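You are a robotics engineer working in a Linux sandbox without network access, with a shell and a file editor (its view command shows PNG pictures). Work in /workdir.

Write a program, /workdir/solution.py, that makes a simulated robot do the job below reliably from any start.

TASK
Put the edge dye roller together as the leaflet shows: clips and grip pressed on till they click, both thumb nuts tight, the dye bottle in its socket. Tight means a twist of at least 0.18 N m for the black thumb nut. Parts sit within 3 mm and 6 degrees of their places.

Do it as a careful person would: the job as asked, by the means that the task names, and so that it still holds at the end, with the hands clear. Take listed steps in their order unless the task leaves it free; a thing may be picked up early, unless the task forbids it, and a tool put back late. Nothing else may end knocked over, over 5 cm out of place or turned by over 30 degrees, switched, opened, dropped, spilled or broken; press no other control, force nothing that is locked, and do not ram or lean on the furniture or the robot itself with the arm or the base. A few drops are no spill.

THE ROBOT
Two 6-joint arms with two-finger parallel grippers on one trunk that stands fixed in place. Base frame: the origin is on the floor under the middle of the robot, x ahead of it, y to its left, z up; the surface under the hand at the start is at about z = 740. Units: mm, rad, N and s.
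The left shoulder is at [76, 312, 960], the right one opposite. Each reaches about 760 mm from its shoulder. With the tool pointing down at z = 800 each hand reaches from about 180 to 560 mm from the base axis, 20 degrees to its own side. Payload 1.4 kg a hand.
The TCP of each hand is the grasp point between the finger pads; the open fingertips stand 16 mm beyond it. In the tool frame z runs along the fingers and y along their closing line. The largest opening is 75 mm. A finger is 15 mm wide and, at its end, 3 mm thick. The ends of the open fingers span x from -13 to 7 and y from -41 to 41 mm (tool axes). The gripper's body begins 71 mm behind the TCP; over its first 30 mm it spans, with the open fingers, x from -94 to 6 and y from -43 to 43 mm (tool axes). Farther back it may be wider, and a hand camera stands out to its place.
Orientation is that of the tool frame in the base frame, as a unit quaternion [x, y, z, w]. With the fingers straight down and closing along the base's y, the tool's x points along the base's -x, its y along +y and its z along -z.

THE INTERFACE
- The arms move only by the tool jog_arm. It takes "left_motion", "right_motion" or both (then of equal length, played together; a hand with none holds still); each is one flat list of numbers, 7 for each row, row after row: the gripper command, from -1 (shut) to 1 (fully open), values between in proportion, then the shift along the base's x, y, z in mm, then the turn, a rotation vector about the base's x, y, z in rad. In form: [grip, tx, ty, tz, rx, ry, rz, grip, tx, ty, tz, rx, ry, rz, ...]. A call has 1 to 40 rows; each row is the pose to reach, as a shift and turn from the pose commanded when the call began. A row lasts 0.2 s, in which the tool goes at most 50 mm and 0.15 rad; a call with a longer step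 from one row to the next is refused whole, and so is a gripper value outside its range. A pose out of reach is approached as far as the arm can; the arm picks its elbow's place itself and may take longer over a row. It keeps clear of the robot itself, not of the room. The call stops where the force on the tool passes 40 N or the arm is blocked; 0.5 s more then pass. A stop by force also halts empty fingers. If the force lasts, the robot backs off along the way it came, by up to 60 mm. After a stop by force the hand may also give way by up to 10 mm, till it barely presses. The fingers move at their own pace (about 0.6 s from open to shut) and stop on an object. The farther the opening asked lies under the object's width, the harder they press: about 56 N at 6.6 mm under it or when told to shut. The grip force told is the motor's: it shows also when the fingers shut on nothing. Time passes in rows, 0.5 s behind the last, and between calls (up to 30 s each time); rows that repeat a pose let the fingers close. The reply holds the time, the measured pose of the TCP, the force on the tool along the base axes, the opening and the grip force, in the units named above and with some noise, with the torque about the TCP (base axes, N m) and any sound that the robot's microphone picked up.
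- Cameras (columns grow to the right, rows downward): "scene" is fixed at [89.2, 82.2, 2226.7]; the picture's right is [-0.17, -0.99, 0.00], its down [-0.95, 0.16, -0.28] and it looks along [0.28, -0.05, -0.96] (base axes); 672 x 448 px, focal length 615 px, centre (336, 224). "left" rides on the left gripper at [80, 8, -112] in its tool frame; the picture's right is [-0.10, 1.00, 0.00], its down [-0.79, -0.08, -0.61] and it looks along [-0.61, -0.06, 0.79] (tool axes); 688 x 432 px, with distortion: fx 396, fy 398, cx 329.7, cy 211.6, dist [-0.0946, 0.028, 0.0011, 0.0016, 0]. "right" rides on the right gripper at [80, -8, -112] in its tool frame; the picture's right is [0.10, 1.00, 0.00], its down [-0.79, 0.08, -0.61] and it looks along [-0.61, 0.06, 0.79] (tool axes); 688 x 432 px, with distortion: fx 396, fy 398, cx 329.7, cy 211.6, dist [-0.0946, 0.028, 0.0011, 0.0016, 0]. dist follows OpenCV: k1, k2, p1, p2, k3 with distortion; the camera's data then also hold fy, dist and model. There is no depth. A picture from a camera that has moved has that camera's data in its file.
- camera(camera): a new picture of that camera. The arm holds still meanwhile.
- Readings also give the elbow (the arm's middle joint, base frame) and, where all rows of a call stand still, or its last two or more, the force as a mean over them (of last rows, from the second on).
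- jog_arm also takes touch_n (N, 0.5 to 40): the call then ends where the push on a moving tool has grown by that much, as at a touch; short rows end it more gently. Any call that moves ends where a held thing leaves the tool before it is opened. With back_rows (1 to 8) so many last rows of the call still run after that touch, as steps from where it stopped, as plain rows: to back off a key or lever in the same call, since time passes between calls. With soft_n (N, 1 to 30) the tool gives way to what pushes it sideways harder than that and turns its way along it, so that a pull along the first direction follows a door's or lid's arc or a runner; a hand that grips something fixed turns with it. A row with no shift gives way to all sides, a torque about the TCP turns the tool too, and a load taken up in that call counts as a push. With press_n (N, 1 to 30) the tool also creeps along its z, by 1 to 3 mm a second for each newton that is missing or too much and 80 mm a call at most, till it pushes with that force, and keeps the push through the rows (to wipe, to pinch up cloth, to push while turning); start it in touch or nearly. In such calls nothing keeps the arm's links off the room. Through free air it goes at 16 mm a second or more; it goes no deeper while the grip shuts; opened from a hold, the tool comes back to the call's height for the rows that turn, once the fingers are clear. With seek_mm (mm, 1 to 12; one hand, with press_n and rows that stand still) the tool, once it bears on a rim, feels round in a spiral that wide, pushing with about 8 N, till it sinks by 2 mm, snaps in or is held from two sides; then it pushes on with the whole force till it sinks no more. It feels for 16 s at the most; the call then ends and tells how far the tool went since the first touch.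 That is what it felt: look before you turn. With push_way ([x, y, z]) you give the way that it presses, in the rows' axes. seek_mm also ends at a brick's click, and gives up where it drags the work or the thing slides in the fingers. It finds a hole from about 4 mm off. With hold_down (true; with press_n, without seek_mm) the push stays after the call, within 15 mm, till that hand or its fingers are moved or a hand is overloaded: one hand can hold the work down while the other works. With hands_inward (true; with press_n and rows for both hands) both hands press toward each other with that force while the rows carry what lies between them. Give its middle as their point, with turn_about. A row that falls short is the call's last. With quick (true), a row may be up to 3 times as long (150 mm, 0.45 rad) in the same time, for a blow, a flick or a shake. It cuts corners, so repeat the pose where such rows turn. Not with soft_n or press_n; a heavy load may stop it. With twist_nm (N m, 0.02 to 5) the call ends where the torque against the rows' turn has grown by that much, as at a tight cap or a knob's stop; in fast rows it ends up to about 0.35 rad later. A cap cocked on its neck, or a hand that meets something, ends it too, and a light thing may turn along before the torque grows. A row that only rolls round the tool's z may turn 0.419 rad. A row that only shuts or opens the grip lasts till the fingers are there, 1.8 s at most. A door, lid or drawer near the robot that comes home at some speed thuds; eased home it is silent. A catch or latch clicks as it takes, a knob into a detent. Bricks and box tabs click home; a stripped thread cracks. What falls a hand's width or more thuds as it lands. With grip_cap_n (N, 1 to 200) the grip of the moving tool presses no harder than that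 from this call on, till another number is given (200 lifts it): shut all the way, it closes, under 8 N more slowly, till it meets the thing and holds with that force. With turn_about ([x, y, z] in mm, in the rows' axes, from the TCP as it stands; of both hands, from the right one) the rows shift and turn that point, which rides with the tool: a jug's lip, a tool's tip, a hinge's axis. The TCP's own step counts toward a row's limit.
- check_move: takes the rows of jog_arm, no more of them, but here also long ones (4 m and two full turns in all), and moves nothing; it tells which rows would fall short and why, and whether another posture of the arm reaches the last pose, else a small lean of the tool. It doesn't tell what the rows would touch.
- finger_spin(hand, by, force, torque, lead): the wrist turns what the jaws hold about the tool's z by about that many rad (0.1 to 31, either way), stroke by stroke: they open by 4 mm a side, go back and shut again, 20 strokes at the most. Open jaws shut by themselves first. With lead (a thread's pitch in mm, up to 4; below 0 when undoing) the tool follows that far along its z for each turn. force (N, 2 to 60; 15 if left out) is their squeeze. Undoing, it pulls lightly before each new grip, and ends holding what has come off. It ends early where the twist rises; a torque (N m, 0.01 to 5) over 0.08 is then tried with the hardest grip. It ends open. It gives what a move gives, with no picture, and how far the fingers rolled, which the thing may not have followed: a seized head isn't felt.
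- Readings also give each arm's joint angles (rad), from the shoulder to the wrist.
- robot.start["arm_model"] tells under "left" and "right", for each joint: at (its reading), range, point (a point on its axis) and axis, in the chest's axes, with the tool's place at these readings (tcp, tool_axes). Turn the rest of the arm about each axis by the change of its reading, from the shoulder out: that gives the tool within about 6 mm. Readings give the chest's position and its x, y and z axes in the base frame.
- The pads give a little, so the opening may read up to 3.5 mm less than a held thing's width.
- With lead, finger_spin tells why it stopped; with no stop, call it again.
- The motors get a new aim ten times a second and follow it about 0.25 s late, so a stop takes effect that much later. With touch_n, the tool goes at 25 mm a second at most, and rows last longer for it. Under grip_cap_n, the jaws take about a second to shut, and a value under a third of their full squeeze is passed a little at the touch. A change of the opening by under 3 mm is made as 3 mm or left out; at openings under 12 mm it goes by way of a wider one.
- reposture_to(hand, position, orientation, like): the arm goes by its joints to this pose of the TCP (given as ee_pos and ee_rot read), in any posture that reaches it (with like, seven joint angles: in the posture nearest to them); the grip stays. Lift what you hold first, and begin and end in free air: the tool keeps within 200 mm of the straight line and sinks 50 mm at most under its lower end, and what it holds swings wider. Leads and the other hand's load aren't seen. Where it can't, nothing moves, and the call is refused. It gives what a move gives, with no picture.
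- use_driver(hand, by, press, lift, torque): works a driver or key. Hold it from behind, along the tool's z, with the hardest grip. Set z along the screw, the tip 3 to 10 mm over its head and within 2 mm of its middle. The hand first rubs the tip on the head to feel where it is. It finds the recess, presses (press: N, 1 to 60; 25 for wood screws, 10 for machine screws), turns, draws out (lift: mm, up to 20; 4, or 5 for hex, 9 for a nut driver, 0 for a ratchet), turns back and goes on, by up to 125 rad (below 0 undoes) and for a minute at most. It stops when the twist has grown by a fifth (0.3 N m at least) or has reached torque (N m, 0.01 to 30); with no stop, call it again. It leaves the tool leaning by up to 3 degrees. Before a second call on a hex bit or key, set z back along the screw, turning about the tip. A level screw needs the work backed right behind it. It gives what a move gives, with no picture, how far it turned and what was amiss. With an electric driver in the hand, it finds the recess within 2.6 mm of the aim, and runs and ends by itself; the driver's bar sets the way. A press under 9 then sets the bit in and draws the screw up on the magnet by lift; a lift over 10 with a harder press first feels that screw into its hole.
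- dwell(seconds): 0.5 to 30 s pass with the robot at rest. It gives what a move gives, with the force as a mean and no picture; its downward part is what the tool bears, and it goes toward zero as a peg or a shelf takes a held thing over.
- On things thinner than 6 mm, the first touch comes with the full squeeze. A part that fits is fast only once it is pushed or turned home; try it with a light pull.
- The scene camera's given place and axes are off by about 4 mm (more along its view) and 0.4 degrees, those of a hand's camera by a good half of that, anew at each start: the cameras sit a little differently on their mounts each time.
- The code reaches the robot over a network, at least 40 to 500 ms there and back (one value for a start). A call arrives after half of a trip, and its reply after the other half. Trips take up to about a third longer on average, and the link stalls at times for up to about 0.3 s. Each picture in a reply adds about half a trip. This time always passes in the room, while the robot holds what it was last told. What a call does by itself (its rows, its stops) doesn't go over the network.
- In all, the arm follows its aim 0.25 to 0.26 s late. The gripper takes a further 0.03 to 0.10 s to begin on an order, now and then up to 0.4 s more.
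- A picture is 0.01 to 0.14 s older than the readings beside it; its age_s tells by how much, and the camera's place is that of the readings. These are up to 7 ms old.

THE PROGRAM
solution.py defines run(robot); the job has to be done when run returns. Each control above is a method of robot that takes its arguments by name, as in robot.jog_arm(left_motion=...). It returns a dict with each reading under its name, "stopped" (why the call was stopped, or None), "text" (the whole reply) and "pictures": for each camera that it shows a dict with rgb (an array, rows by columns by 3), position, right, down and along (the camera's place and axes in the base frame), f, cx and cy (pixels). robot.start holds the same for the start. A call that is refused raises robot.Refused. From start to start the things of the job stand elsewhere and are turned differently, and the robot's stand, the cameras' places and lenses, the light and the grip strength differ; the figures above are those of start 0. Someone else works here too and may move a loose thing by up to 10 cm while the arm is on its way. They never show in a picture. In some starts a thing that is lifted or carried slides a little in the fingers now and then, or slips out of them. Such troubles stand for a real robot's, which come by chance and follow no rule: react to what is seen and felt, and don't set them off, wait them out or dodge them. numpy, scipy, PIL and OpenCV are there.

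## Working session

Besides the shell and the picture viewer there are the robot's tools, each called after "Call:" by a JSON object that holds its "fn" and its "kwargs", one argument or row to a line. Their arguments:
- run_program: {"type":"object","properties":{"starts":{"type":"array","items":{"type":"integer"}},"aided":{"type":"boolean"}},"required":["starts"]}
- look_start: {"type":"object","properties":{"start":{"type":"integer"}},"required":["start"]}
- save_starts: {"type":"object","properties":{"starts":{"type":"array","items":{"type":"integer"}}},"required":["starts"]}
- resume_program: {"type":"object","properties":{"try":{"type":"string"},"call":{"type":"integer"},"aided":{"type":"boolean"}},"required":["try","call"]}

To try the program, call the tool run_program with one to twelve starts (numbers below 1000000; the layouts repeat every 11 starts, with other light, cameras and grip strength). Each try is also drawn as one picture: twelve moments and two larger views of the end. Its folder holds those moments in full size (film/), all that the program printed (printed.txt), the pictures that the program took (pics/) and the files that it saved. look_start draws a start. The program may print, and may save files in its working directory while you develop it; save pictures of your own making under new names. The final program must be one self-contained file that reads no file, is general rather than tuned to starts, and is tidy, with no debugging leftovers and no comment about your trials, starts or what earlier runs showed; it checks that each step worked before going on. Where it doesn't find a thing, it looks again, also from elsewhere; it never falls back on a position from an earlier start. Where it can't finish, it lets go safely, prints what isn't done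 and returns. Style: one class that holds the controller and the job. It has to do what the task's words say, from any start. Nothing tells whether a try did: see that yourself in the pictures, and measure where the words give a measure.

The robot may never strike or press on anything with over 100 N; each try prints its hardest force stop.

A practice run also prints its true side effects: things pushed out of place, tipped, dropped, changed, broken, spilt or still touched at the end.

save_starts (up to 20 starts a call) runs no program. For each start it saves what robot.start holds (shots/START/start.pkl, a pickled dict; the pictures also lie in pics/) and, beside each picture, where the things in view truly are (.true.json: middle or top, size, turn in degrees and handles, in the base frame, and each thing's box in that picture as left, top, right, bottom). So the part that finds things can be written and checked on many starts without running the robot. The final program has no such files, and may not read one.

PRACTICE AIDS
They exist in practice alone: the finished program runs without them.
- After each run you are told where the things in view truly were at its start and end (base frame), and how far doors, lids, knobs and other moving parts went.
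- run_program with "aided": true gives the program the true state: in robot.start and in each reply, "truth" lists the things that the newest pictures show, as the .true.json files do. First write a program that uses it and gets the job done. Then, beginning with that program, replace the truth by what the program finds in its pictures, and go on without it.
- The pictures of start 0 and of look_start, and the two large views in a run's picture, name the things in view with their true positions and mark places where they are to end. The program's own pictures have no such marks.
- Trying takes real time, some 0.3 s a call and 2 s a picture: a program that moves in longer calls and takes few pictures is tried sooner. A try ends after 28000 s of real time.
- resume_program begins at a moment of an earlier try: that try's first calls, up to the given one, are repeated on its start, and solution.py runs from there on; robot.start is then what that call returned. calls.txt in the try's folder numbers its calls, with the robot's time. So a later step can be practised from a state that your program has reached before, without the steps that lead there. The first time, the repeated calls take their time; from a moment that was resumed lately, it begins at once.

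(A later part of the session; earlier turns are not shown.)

Call:
{"fn": "run_program", "kwargs": {
  "starts": [203,204,205,206,207,208,209,210,211,212,213]
}}

```text
start 203: the program ran to its end; ended at 1293 s after 606 calls; force stops 0; side effects: none; picture: runs/029_start203/film.png
truly, at the start (base frame, mm): dye trough middle [546.0, 399.0, 763.0], turned -47.0 degrees; small dye bottle middle [756.0, 382.0, 789.0], turned -171.0 degrees; bearing cheek middle [503.0, 292.0, 772.0], turned -91.0 degrees; bearing cheek middle [502.0, 232.0, 772.0], turned -91.0 degrees; black wiper bar middle [592.0, 251.0, 761.0], turned -91.0 degrees; brass roller middle [505.0, -296.0, 781.0], turned 159.0 degrees; steel work plate middle [502.0, -442.0, 763.0], turned -111.0 degrees; blue guide fence middle [475.0, -511.0, 771.0], turned -111.0 degrees; red bearing clip middle [407.0, 247.0, 747.0], turned 120.0 degrees; red bearing clip middle [669.0, -50.0, 747.0], turned 153.0 degrees; black turning grip middle [605.0, -287.0, 765.0], turned -111.0 degrees; black thumb nut middle [662.0, 104.0, 752.0], turned -11.0 degrees; black thumb nut middle [387.0, -67.0, 752.0], turned 148.0 degrees; roller parts board middle [533.0, 267.0, 750.0], turned -91.0 degrees; roller rest middle [520.0, -394.0, 762.0], turned -111.0 degrees
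truly, at the end (base frame, mm): dye trough middle [532.0, -49.0, 766.0], turned -90.0 degrees; small dye bottle middle [564.0, 28.0, 801.0], turned 143.0 degrees; bearing cheek middle [533.0, -87.0, 775.0], turned -90.0 degrees; bearing cheek middle [533.0, -14.0, 775.0], turned -90.0 degrees; black wiper bar middle [559.0, -51.0, 794.0], turned -90.0 degrees; brass roller middle [525.0, -58.0, 788.0], turned -178.0 degrees; steel work plate middle [533.0, -40.0, 811.0], turned -90.0 degrees; blue guide fence middle [534.0, -23.0, 823.0], turned -90.0 degrees; red bearing clip middle [525.0, -13.0, 800.0], turned 89.0 degrees; red bearing clip middle [525.0, -89.0, 800.0], turned 91.0 degrees; black turning grip middle [525.0, -109.0, 789.0], turned -123.0 degrees; black thumb nut middle [603.0, -22.0, 830.0], turned -60.0 degrees; black thumb nut middle [463.0, -22.0, 830.0], turned 75.0 degrees

start 204: the program ran to its end; ended at 1361 s after 634 calls; force stops 0; side effects: none; picture: runs/029_start204/film.png
truly, at the start (base frame, mm): dye trough middle [652.0, 233.0, 754.0], turned -86.0 degrees; small dye bottle middle [470.0, 131.0, 768.0], turned 14.0 degrees; bearing cheek middle [398.0, 354.0, 772.0], turned -80.0 degrees; bearing cheek middle [409.0, 295.0, 772.0], turned -80.0 degrees; black wiper bar middle [494.0, 330.0, 761.0], turned -80.0 degrees; brass roller middle [416.0, -182.0, 781.0], turned 152.0 degrees; steel work plate middle [396.0, -326.0, 763.0], turned -118.0 degrees; blue guide fence middle [361.0, -392.0, 771.0], turned -118.0 degrees; red bearing clip middle [426.0, 52.0, 747.0], turned -35.0 degrees; red bearing clip middle [424.0, 232.0, 756.0], turned 30.0 degrees; black turning grip middle [516.0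, -184.0, 765.0], turned -118.0 degrees; black thumb nut middle [682.0, 114.0, 752.0], turned -48.0 degrees; black thumb nut middle [654.0, -62.0, 752.0], turned -104.0 degrees; roller parts board middle [432.0, 334.0, 750.0], turned -80.0 degrees; roller rest middle [419.0, -281.0, 762.0], turned -118.0 degrees
truly, at the end (base frame, mm): dye trough middle [532.0, 51.0, 766.0], turned -90.0 degrees; small dye bottle middle [563.0, 128.0, 801.0], turned 26.0 degrees; bearing cheek middle [533.0, 14.0, 775.0], turned -90.0 degrees; bearing cheek middle [533.0, 86.0, 775.0], turned -90.0 degrees; black wiper bar middle [559.0, 49.0, 794.0], turned -90.0 degrees; brass roller middle [525.0, 42.0, 788.0], turned 179.0 degrees; steel work plate middle [532.0, 61.0, 811.0], turned -90.0 degrees; blue guide fence middle [533.0, 77.0, 823.0], turned -90.0 degrees; red bearing clip middle [525.0, 14.0, 800.0], turned -89.0 degrees; red bearing clip middle [525.0, 86.0, 800.0], turned 90.0 degrees; black turning grip middle [524.0, -9.0, 788.0], turned 172.0 degrees; black thumb nut middle [603.0, 78.0, 830.0], turned -79.0 degrees; black thumb nut middle [463.0, 78.0, 830.0], turned -65.0 degrees
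While trying to fit the cheek: the cheek does not seem to sit.
While trying to fit the clip: the clip is not where it was.

start 205: the program ran to its end; ended at 1988 s after 740 calls; force stops 0; side effects: none; picture: runs/029_start205/film.png
truly, at the start (base frame, mm): dye trough middle [440.0, 486.0, 763.0], turned -166.0 degrees; small dye bottle middle [707.0, 416.0, 789.0], turned -98.0 degrees; bearing cheek middle [489.0, 373.0, 772.0], turned -92.0 degrees; bearing cheek middle [486.0, 313.0, 772.0], turned -92.0 degrees; black wiper bar middle [577.0, 329.0, 761.0], turned -92.0 degrees; brass roller middle [430.0, -175.0, 781.0], turned -176.0 degrees; steel work plate middle [489.0, -308.0, 763.0], turned -86.0 degrees; blue guide fence middle [494.0, -383.0, 771.0], turned -86.0 degrees; red bearing clip middle [503.0, 173.0, 747.0], turned -104.0 degrees; red bearing clip middle [630.0, 168.0, 747.0], turned 48.0 degrees; black turning grip middle [517.0, -124.0, 765.0], turned -86.0 degrees; black thumb nut middle [530.0, -494.0, 752.0], turned -33.0 degrees; black thumb nut middle [735.0, -214.0, 752.0], turned 127.0 degrees; roller rest middle [485.0, -258.0, 762.0], turned -86.0 degrees; roller parts board middle [518.0, 347.0, 750.0], turned -92.0 degrees
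truly, at the end (base frame, mm): dye trough middle [582.0, 51.0, 766.0], turned 90.0 degrees; small dye bottle middle [614.0, 128.0, 801.0], turned -158.0 degrees; bearing cheek middle [583.0, 14.0, 775.0], turned -90.0 degrees; bearing cheek middle [583.0, 86.0, 775.0], turned -90.0 degrees; black wiper bar middle [608.0, 50.0, 794.0], turned -90.0 degrees; brass roller middle [574.0, 42.0, 788.0], turned 180.0 degrees; steel work plate middle [583.0, 60.0, 811.0], turned -90.0 degrees; blue guide fence middle [584.0, 77.0, 823.0], turned -90.0 degrees; red bearing clip middle [575.0, 86.0, 800.0], turned -90.0 degrees; red bearing clip middle [575.0, 14.0, 800.0], turned 90.0 degrees; black turning grip middle [574.0, -9.0, 788.0], turned 0.0 degrees; black thumb nut middle [513.0, 78.0, 830.0], turned -33.0 degrees; black thumb nut middle [653.0, 78.0, 830.0], turned -110.0 degrees
While trying to fit the cheek: the cheek does not go in.

start 206: the program ran to its end; ended at 1555 s after 635 calls; force stops 0; side effects: none; picture: runs/029_start206/film.png
truly, at the start (base frame, mm): dye trough middle [364.0, 333.0, 763.0], turned 103.0 degrees; small dye bottle middle [673.0, 212.0, 789.0], turned 105.0 degrees; bearing cheek middle [447.0, 252.0, 772.0], turned -75.0 degrees; bearing cheek middle [463.0, 194.0, 772.0], turned -75.0 degrees; black wiper bar middle [544.0, 237.0, 761.0], turned -75.0 degrees; brass roller middle [409.0, -231.0, 781.0], turned 167.0 degrees; steel work plate middle [425.0, -376.0, 763.0], turned -103.0 degrees; blue guide fence middle [407.0, -448.0, 771.0], turned -103.0 degrees; red bearing clip middle [418.0, 8.0, 747.0], turned -54.0 degrees; red bearing clip middle [552.0, 435.0, 747.0], turned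 111.0 degrees; black turning grip middle [506.0, -208.0, 765.0], turned -103.0 degrees; black thumb nut middle [650.0, -57.0, 752.0], turned 107.0 degrees; black thumb nut middle [616.0, -237.0, 752.0], turned -159.0 degrees; roller rest middle [437.0, -326.0, 762.0], turned -103.0 degrees; roller parts board middle [482.0, 236.0, 750.0], turned -75.0 degrees
truly, at the end (base frame, mm): dye trough middle [532.0, -51.0, 766.0], turned -90.0 degrees; small dye bottle middle [564.0, 28.0, 801.0], turned 58.0 degrees; bearing cheek middle [533.0, -87.0, 775.0], turned -90.0 degrees; bearing cheek middle [533.0, -14.0, 775.0], turned -90.0 degrees; black wiper bar middle [559.0, -51.0, 794.0], turned -90.0 degrees; brass roller middle [525.0, -58.0, 788.0], turned -180.0 degrees; steel work plate middle [533.0, -39.0, 811.0], turned -90.0 degrees; blue guide fence middle [534.0, -23.0, 823.0], turned -90.0 degrees; red bearing clip middle [525.0, -87.0, 800.0], turned -89.0 degrees; red bearing clip middle [525.0, -14.0, 800.0], turned 90.0 degrees; black turning grip middle [526.0, -109.0, 788.0], turned 177.0 degrees; black thumb nut middle [463.0, -22.0, 830.0], turned 89.0 degrees; black thumb nut middle [603.0, -22.0, 830.0], turned 158.0 degrees

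start 207: the program ran to its end; ended at 1688 s after 675 calls; force stops 0; side effects: none; picture: runs/029_start207/film.png
truly, at the start (base frame, mm): dye trough middle [348.0, 356.0, 754.0], turned 119.0 degrees; small dye bottle middle [547.0, 551.0, 789.0], turned -63.0 degrees; bearing cheek middle [508.0, 375.0, 772.0], turned -90.0 degrees; bearing cheek middle [508.0, 315.0, 772.0], turned -90.0 degrees; black wiper bar middle [598.0, 335.0, 761.0], turned -90.0 degrees; brass roller middle [435.0, -165.0, 781.0], turned -179.0 degrees; steel work plate middle [488.0, -300.0, 763.0], turned -89.0 degrees; blue guide fence middle [489.0, -375.0, 771.0], turned -89.0 degrees; red bearing clip middle [432.0, 280.0, 747.0], turned 169.0 degrees; red bearing clip middle [667.0, 241.0, 747.0], turned -138.0 degrees; black turning grip middle [524.0, -118.0, 765.0], turned -89.0 degrees; black thumb nut middle [351.0, -14.0, 752.0], turned 19.0 degrees; black thumb nut middle [690.0, -75.0, 752.0], turned -8.0 degrees; roller rest middle [487.0, -249.0, 762.0], turned -89.0 degrees; roller parts board middle [538.0, 350.0, 750.0], turned -90.0 degrees
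truly, at the end (base frame, mm): dye trough middle [532.0, 51.0, 766.0], turned 90.0 degrees; small dye bottle middle [563.0, 128.0, 801.0], turned -109.0 degrees; bearing cheek middle [533.0, 14.0, 775.0], turned -90.0 degrees; black wiper bar middle [559.0, 49.0, 794.0], turned -90.0 degrees; brass roller middle [524.0, 42.0, 788.0], turned 180.0 degrees; steel work plate middle [533.0, 62.0, 811.0], turned -90.0 degrees; blue guide fence middle [534.0, 77.0, 823.0], turned -90.0 degrees; red bearing clip middle [525.0, 86.0, 800.0], turned 90.0 degrees; red bearing clip middle [525.0, 14.0, 800.0], turned -90.0 degrees; black turning grip middle [524.0, -9.0, 788.0], turned 179.0 degrees; black thumb nut middle [463.0, 78.0, 830.0], turned -37.0 degrees; black thumb nut middle [603.0, 78.0, 830.0], turned 109.0 degrees

start 208: the program ran to its end; ended at 1391 s after 653 calls; force stops 0; side effects: none; picture: runs/029_start208/film.png
truly, at the start (base frame, mm): dye trough middle [670.0, 349.0, 754.0], turned -100.0 degrees; small dye bottle middle [319.0, 294.0, 789.0], turned -51.0 degrees; bearing cheek middle [463.0, 554.0, 772.0], turned -86.0 degrees; bearing cheek middle [466.0, 495.0, 772.0], turned -86.0 degrees; black wiper bar middle [555.0, 520.0, 761.0], turned -86.0 degrees; brass roller middle [530.0, -15.0, 781.0], turned 157.0 degrees; steel work plate middle [522.0, -161.0, 763.0], turned -113.0 degrees; blue guide fence middle [493.0, -229.0, 771.0], turned -113.0 degrees; red bearing clip middle [384.0, 602.0, 747.0], turned 66.0 degrees; red bearing clip middle [423.0, 368.0, 748.0], turned 51.0 degrees; black turning grip middle [630.0, -9.0, 765.0], turned -113.0 degrees; black thumb nut middle [661.0, -49.0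, 761.0], turned 64.0 degrees; black thumb nut middle [591.0, 104.0, 752.0], turned 33.0 degrees; roller parts board middle [494.0, 531.0, 750.0], turned -86.0 degrees; roller rest middle [542.0, -114.0, 762.0], turned -113.0 degrees
truly, at the end (base frame, mm): small dye bottle middle [513.0, 279.0, 801.0], turned 114.0 degrees; bearing cheek middle [483.0, 236.0, 775.0], turned -90.0 degrees; bearing cheek middle [483.0, 163.0, 775.0], turned -90.0 degrees; black wiper bar middle [509.0, 200.0, 794.0], turned -90.0 degrees; brass roller middle [475.0, 192.0, 788.0], turned 180.0 degrees; steel work plate middle [482.0, 211.0, 811.0], turned -90.0 degrees; blue guide fence middle [482.0, 226.0, 823.0], turned -90.0 degrees; red bearing clip middle [475.0, 236.0, 800.0], turned 89.0 degrees; red bearing clip middle [475.0, 163.0, 800.0], turned 89.0 degrees; black turning grip middle [475.0, 141.0, 788.0], turned 0.0 degrees; black thumb nut middle [553.0, 228.0, 830.0], turned 10.0 degrees; black thumb nut middle [413.0, 228.0, 830.0], turned -38.0 degrees; roller parts board middle [494.0, 531.0, 750.0], turned -86.0 degrees
While trying to fit the wiper: the wiper does not seem to sit.
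While trying to fit the fence: the fence is not where it was.

start 209: the program ran to its end; ended at 1726 s after 751 calls; force stops 0; side effects: none; picture: runs/029_start209/film.png
truly, at the start (base frame, mm): dye trough middle [550.0, 440.0, 759.0], turned 3.0 degrees; small dye bottle middle [471.0, 356.0, 797.0], turned 77.0 degrees; bearing cheek middle [480.0, 293.0, 772.0], turned -100.0 degrees; bearing cheek middle [470.0, 233.0, 772.0], turned -100.0 degrees; black wiper bar middle [562.0, 238.0, 761.0], turned -100.0 degrees; brass roller middle [497.0, -286.0, 781.0], turned -180.0 degrees; steel work plate middle [547.0, -423.0, 763.0], turned -90.0 degrees; blue guide fence middle [548.0, -497.0, 771.0], turned -90.0 degrees; red bearing clip middle [428.0, 35.0, 747.0], turned 153.0 degrees; red bearing clip middle [653.0, 175.0, 747.0], turned -17.0 degrees; black turning grip middle [586.0, -241.0, 765.0], turned -90.0 degrees; black thumb nut middle [352.0, -235.0, 752.0], turned -77.0 degrees; black thumb nut middle [682.0, -122.0, 752.0], turned -34.0 degrees; roller rest middle [547.0, -372.0, 762.0], turned -90.0 degrees; roller parts board middle [505.0, 263.0, 750.0], turned -100.0 degrees
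truly, at the end (base frame, mm): dye trough middle [532.0, -49.0, 766.0], turned -90.0 degrees; small dye bottle middle [563.0, 29.0, 801.0], turned 62.0 degrees; bearing cheek middle [533.0, -86.0, 775.0], turned -90.0 degrees; bearing cheek middle [533.0, -14.0, 775.0], turned -90.0 degrees; black wiper bar middle [559.0, -51.0, 794.0], turned -90.0 degrees; brass roller middle [525.0, -58.0, 788.0], turned 180.0 degrees; steel work plate middle [533.0, -39.0, 811.0], turned -90.0 degrees; blue guide fence middle [533.0, -24.0, 823.0], turned -90.0 degrees; red bearing clip middle [525.0, -14.0, 800.0], turned 90.0 degrees; red bearing clip middle [525.0, -86.0, 800.0], turned 90.0 degrees; black turning grip middle [525.0, -109.0, 788.0], turned 179.0 degrees; black thumb nut middle [463.0, -22.0, 830.0], turned -46.0 degrees; black thumb nut middle [603.0, -22.0, 830.0], turned -49.0 degrees

start 210: the program ran to its end; ended at 1423 s after 601 calls; force stops 0; side effects: none; picture: runs/029_start210/film.png
truly, at the start (base frame, mm): dye trough middle [259.0, 140.0, 754.0], turned -148.0 degrees; small dye bottle middle [390.0, -31.0, 756.0], turned -178.0 degrees; bearing cheek middle [548.0, 149.0, 772.0], turned -105.0 degrees; bearing cheek middle [533.0, 91.0, 772.0], turned -105.0 degrees; black wiper bar middle [625.0, 87.0, 761.0], turned -105.0 degrees; brass roller middle [427.0, -437.0, 781.0], turned 166.0 degrees; steel work plate middle [442.0, -582.0, 763.0], turned -104.0 degrees; blue guide fence middle [425.0, -654.0, 771.0], turned -104.0 degrees; red bearing clip middle [446.0, -318.0, 747.0], turned 143.0 degrees; red bearing clip middle [655.0, 43.0, 747.0], turned 115.0 degrees; black turning grip middle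 [524.0, -415.0, 765.0], turned -104.0 degrees; black thumb nut middle [344.0, -206.0, 752.0], turned -35.0 degrees; black thumb nut middle [667.0, -337.0, 752.0], turned -46.0 degrees
truly, at the end (base frame, mm): dye trough middle [484.0, -199.0, 766.0], turned 90.0 degrees; small dye bottle middle [514.0, -121.0, 801.0], turned 158.0 degrees; bearing cheek middle [483.0, -237.0, 775.0], turned -90.0 degrees; black wiper bar middle [509.0, -200.0, 794.0], turned 90.0 degrees; brass roller middle [475.0, -208.0, 788.0], turned 179.0 degrees; steel work plate middle [484.0, -189.0, 811.0], turned -90.0 degrees; blue guide fence middle [484.0, -174.0, 823.0], turned -89.0 degrees; red bearing clip middle [475.0, -237.0, 800.0], turned 90.0 degrees; black turning grip middle [475.0, -259.0, 788.0], turned 178.0 degrees; black thumb nut middle [413.0, -172.0, 830.0], turned 137.0 degrees; black thumb nut middle [553.0, -172.0, 830.0], turned -57.0 degrees; roller rest middle [455.0, -533.0, 762.0], turned -104.0 degrees
While trying to fit the cheek: the cheek does not seem to sit.

start 211: the program ran to its end; ended at 1609 s after 666 calls; force stops 0; side effects: none; picture: runs/029_start211/film.png
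truly, at the start (base frame, mm): dye trough middle [398.0, 382.0, 763.0], turned 158.0 degrees; small dye bottle middle [503.0, 533.0, 756.0], turned 19.0 degrees; bearing cheek middle [473.0, 322.0, 772.0], turned -71.0 degrees; bearing cheek middle [492.0, 265.0, 772.0], turned -71.0 degrees; black wiper bar middle [571.0, 313.0, 761.0], turned -71.0 degrees; brass roller middle [534.0, -246.0, 781.0], turned 158.0 degrees; steel work plate middle [529.0, -392.0, 763.0], turned -112.0 degrees; blue guide fence middle [501.0, -461.0, 771.0], turned -112.0 degrees; red bearing clip middle [660.0, -21.0, 747.0], turned 33.0 degrees; red bearing clip middle [526.0, -1.0, 759.0], turned 98.0 degrees; black thumb nut middle [362.0, -116.0, 752.0], turned -31.0 degrees; roller rest middle [548.0, -344.0, 762.0], turned -112.0 degrees; roller parts board middle [510.0, 308.0, 750.0], turned -71.0 degrees
truly, at the end (base frame, mm): dye trough middle [533.0, -1.0, 766.0], turned 90.0 degrees; small dye bottle middle [564.0, 78.0, 801.0], turned -42.0 degrees; bearing cheek middle [533.0, -36.0, 775.0], turned -90.0 degrees; bearing cheek middle [533.0, 36.0, 775.0], turned -90.0 degrees; black wiper bar middle [559.0, 1.0, 794.0], turned -90.0 degrees; brass roller middle [525.0, -8.0, 788.0], turned 179.0 degrees; steel work plate middle [533.0, 11.0, 811.0], turned -90.0 degrees; blue guide fence middle [533.0, 27.0, 823.0], turned -90.0 degrees; red bearing clip middle [525.0, 36.0, 800.0], turned 89.0 degrees; red bearing clip middle [525.0, -36.0, 800.0], turned 90.0 degrees; black turning grip middle [524.0, -59.0, 788.0], turned -1.0 degrees; black thumb nut middle [603.0, 28.0, 830.0], turned 3.0 degrees; black thumb nut middle [463.0, 28.0, 830.0], turned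 143.0 degrees

start 212: the program ran to its end; ended at 1461 s after 616 calls; force stops 0; side effects: none; picture: runs/029_start212/film.png
truly, at the start (base frame, mm): dye trough middle [500.0, 471.0, 754.0], turned -37.0 degrees; small dye bottle middle [734.0, 278.0, 789.0], turned -108.0 degrees; bearing cheek middle [529.0, 266.0, 772.0], turned -92.0 degrees; bearing cheek middle [527.0, 206.0, 772.0], turned -92.0 degrees; black wiper bar middle [617.0, 222.0, 761.0], turned -92.0 degrees; brass roller middle [417.0, -236.0, 781.0], turned 171.0 degrees; steel work plate middle [444.0, -379.0, 763.0], turned -99.0 degrees; blue guide fence middle [432.0, -452.0, 771.0], turned -99.0 degrees; red bearing clip middle [662.0, 180.0, 747.0], turned -27.0 degrees; red bearing clip middle [428.0, 284.0, 747.0], turned 176.0 degrees; black turning grip middle [512.0, -205.0, 765.0], turned -99.0 degrees; black thumb nut middle [585.0, -581.0, 752.0], turned -7.0 degrees; black thumb nut middle [703.0, -226.0, 752.0], turned -65.0 degrees; roller rest middle [452.0, -328.0, 762.0], turned -99.0 degrees; roller parts board middle [558.0, 240.0, 750.0], turned -92.0 degrees
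truly, at the end (base frame, mm): dye trough middle [532.0, -49.0, 766.0], turned -90.0 degrees; small dye bottle middle [564.0, 28.0, 801.0], turned -153.0 degrees; bearing cheek middle [533.0, -86.0, 775.0], turned -90.0 degrees; bearing cheek middle [533.0, -14.0, 775.0], turned -90.0 degrees; black wiper bar middle [560.0, -50.0, 794.0], turned -90.0 degrees; brass roller middle [525.0, -58.0, 788.0], turned 180.0 degrees; steel work plate middle [532.0, -39.0, 811.0], turned -90.0 degrees; blue guide fence middle [534.0, -23.0, 823.0], turned -90.0 degrees; red bearing clip middle [525.0, -86.0, 800.0], turned -90.0 degrees; red bearing clip middle [525.0, -14.0, 800.0], turned 91.0 degrees; black turning grip middle [525.0, -109.0, 788.0], turned 2.0 degrees; black thumb nut middle [463.0, -22.0, 830.0], turned 42.0 degrees; black thumb nut middle [603.0, -22.0, 830.0], turned -65.0 degrees
While trying to fit the nut: the nut is not where it was.

start 213: the program ran to its end; ended at 1464 s after 648 calls; force stops 0; side effects: none; picture: runs/029_start213/film.png
truly, at the start (base frame, mm): dye trough middle [701.0, 373.0, 754.0], turned -147.0 degrees; small dye bottle middle [656.0, 231.0, 789.0], turned 147.0 degrees; bearing cheek middle [467.0, 266.0, 772.0], turned -94.0 degrees; bearing cheek middle [463.0, 206.0, 772.0], turned -94.0 degrees; black wiper bar middle [554.0, 220.0, 761.0], turned -94.0 degrees; brass roller middle [380.0, -271.0, 781.0], turned 173.0 degrees; steel work plate middle [413.0, -413.0, 763.0], turned -97.0 degrees; blue guide fence middle [404.0, -487.0, 771.0], turned -97.0 degrees; red bearing clip middle [576.0, 418.0, 747.0], turned -70.0 degrees; red bearing clip middle [406.0, 68.0, 747.0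], turned 77.0 degrees; black turning grip middle [474.0, -237.0, 765.0], turned -97.0 degrees; black thumb nut middle [379.0, -62.0, 752.0], turned 152.0 degrees; black thumb nut middle [404.0, -159.0, 752.0], turned -92.0 degrees; roller rest middle [419.0, -362.0, 762.0], turned -97.0 degrees; roller parts board middle [495.0, 239.0, 750.0], turned -94.0 degrees
truly, at the end (base frame, mm): dye trough middle [532.0, -49.0, 766.0], turned 90.0 degrees; small dye bottle middle [564.0, 28.0, 801.0], turned 102.0 degrees; bearing cheek middle [533.0, -87.0, 775.0], turned -90.0 degrees; bearing cheek middle [533.0, -13.0, 775.0], turned -90.0 degrees; black wiper bar middle [559.0, -49.0, 794.0], turned -90.0 degrees; brass roller middle [524.0, -57.0, 788.0], turned 1.0 degrees; steel work plate middle [534.0, -39.0, 811.0], turned -90.0 degrees; blue guide fence middle [534.0, -23.0, 823.0], turned -90.0 degrees; red bearing clip middle [525.0, -12.0, 800.0], turned -90.0 degrees; red bearing clip middle [525.0, -87.0, 800.0], turned 90.0 degrees; black turning grip middle [524.0, -108.0, 788.0], turned 127.0 degrees; black thumb nut middle [603.0, -22.0, 830.0], turned 86.0 degrees; black thumb nut middle [463.0, -22.0, 830.0], turned 58.0 degrees
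```

```bash
cd /workdir && cmp solution.py old/solution_029.py && cmp solution.py runs/029_start203/solution.py && cat > tmp/t75.py <<'E'
import glob,cv2,numpy as np
rows=[]
for s in (203,207,208,210):
    d=f'/workdir/runs/029_start{s}'
    fs=[x for x in sorted(glob.glob(d+'/pics/*.png')) if '/000_' not in x and 'scene' not in x]
    sc=[]
    for f in fs:
        im=cv2.imread(f).astype(int); b,g,r=im[...,0],im[...,1],im[...,2]
        red=((r>1.9*g)&(r>1.9*b)&(r>70)).sum(); brass=((r>2.5*b)&(g>2*b)&(g>.62*r)&(r>110)).sum(); blue=((b>1.7*r)&(b>1.3*g)&(b>70)).sum(); green=((g>1.3*r)&(g>1.1*b)&(g<130)).sum()
        sc.append((red,brass,blue,green))
    sc=np.array(sc); v=np.minimum(sc[:,0],sc[:,1]/2)*(sc[:,2]<300)*(sc[:,3]>15000)
    k=[i for i in np.argsort(-v)[:8]]; k=sorted(k)[-3::2]
    ims=[cv2.resize(cv2.imread(fs[i]),(460,289),interpolation=cv2.INTER_AREA) for i in k+[len(fs)-2]]
    for im,i in zip(ims,k+[len(fs)-2]): cv2.putText(im,f'{s} {i}/{len(fs)}',(3,16),0,.6,(255,0,255),2)
    ims.append(cv2.resize(cv2.imread(sorted(glob.glob(d+'/film/*.png'))[-1]),(460,289),interpolation=cv2.INTER_AREA))
    rows.append(np.hstack(ims))
cv2.imwrite('/workdir/tmp/b.png',np.vstack(rows))
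E
timeout 200 python3 tmp/t75.py
```

```text
(no output)
```

View /workdir/tmp/b.png

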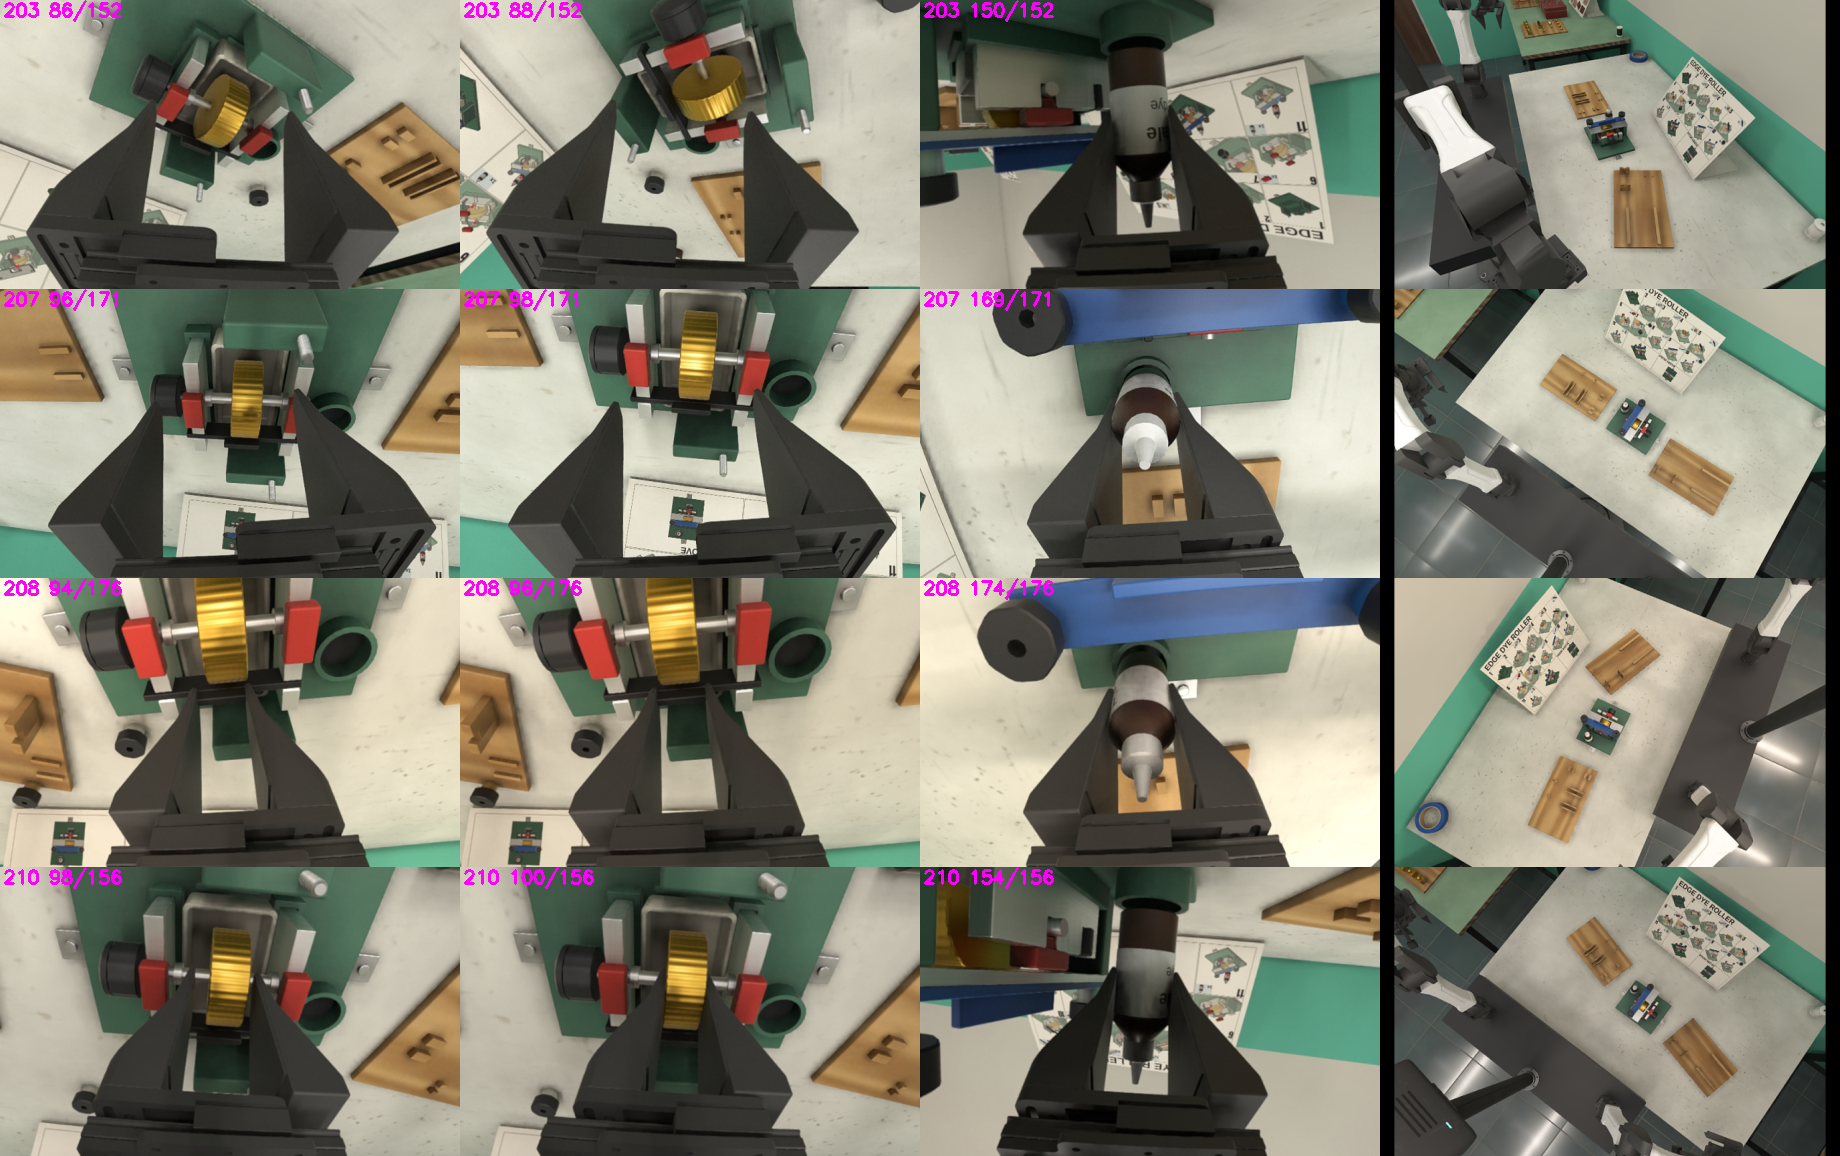

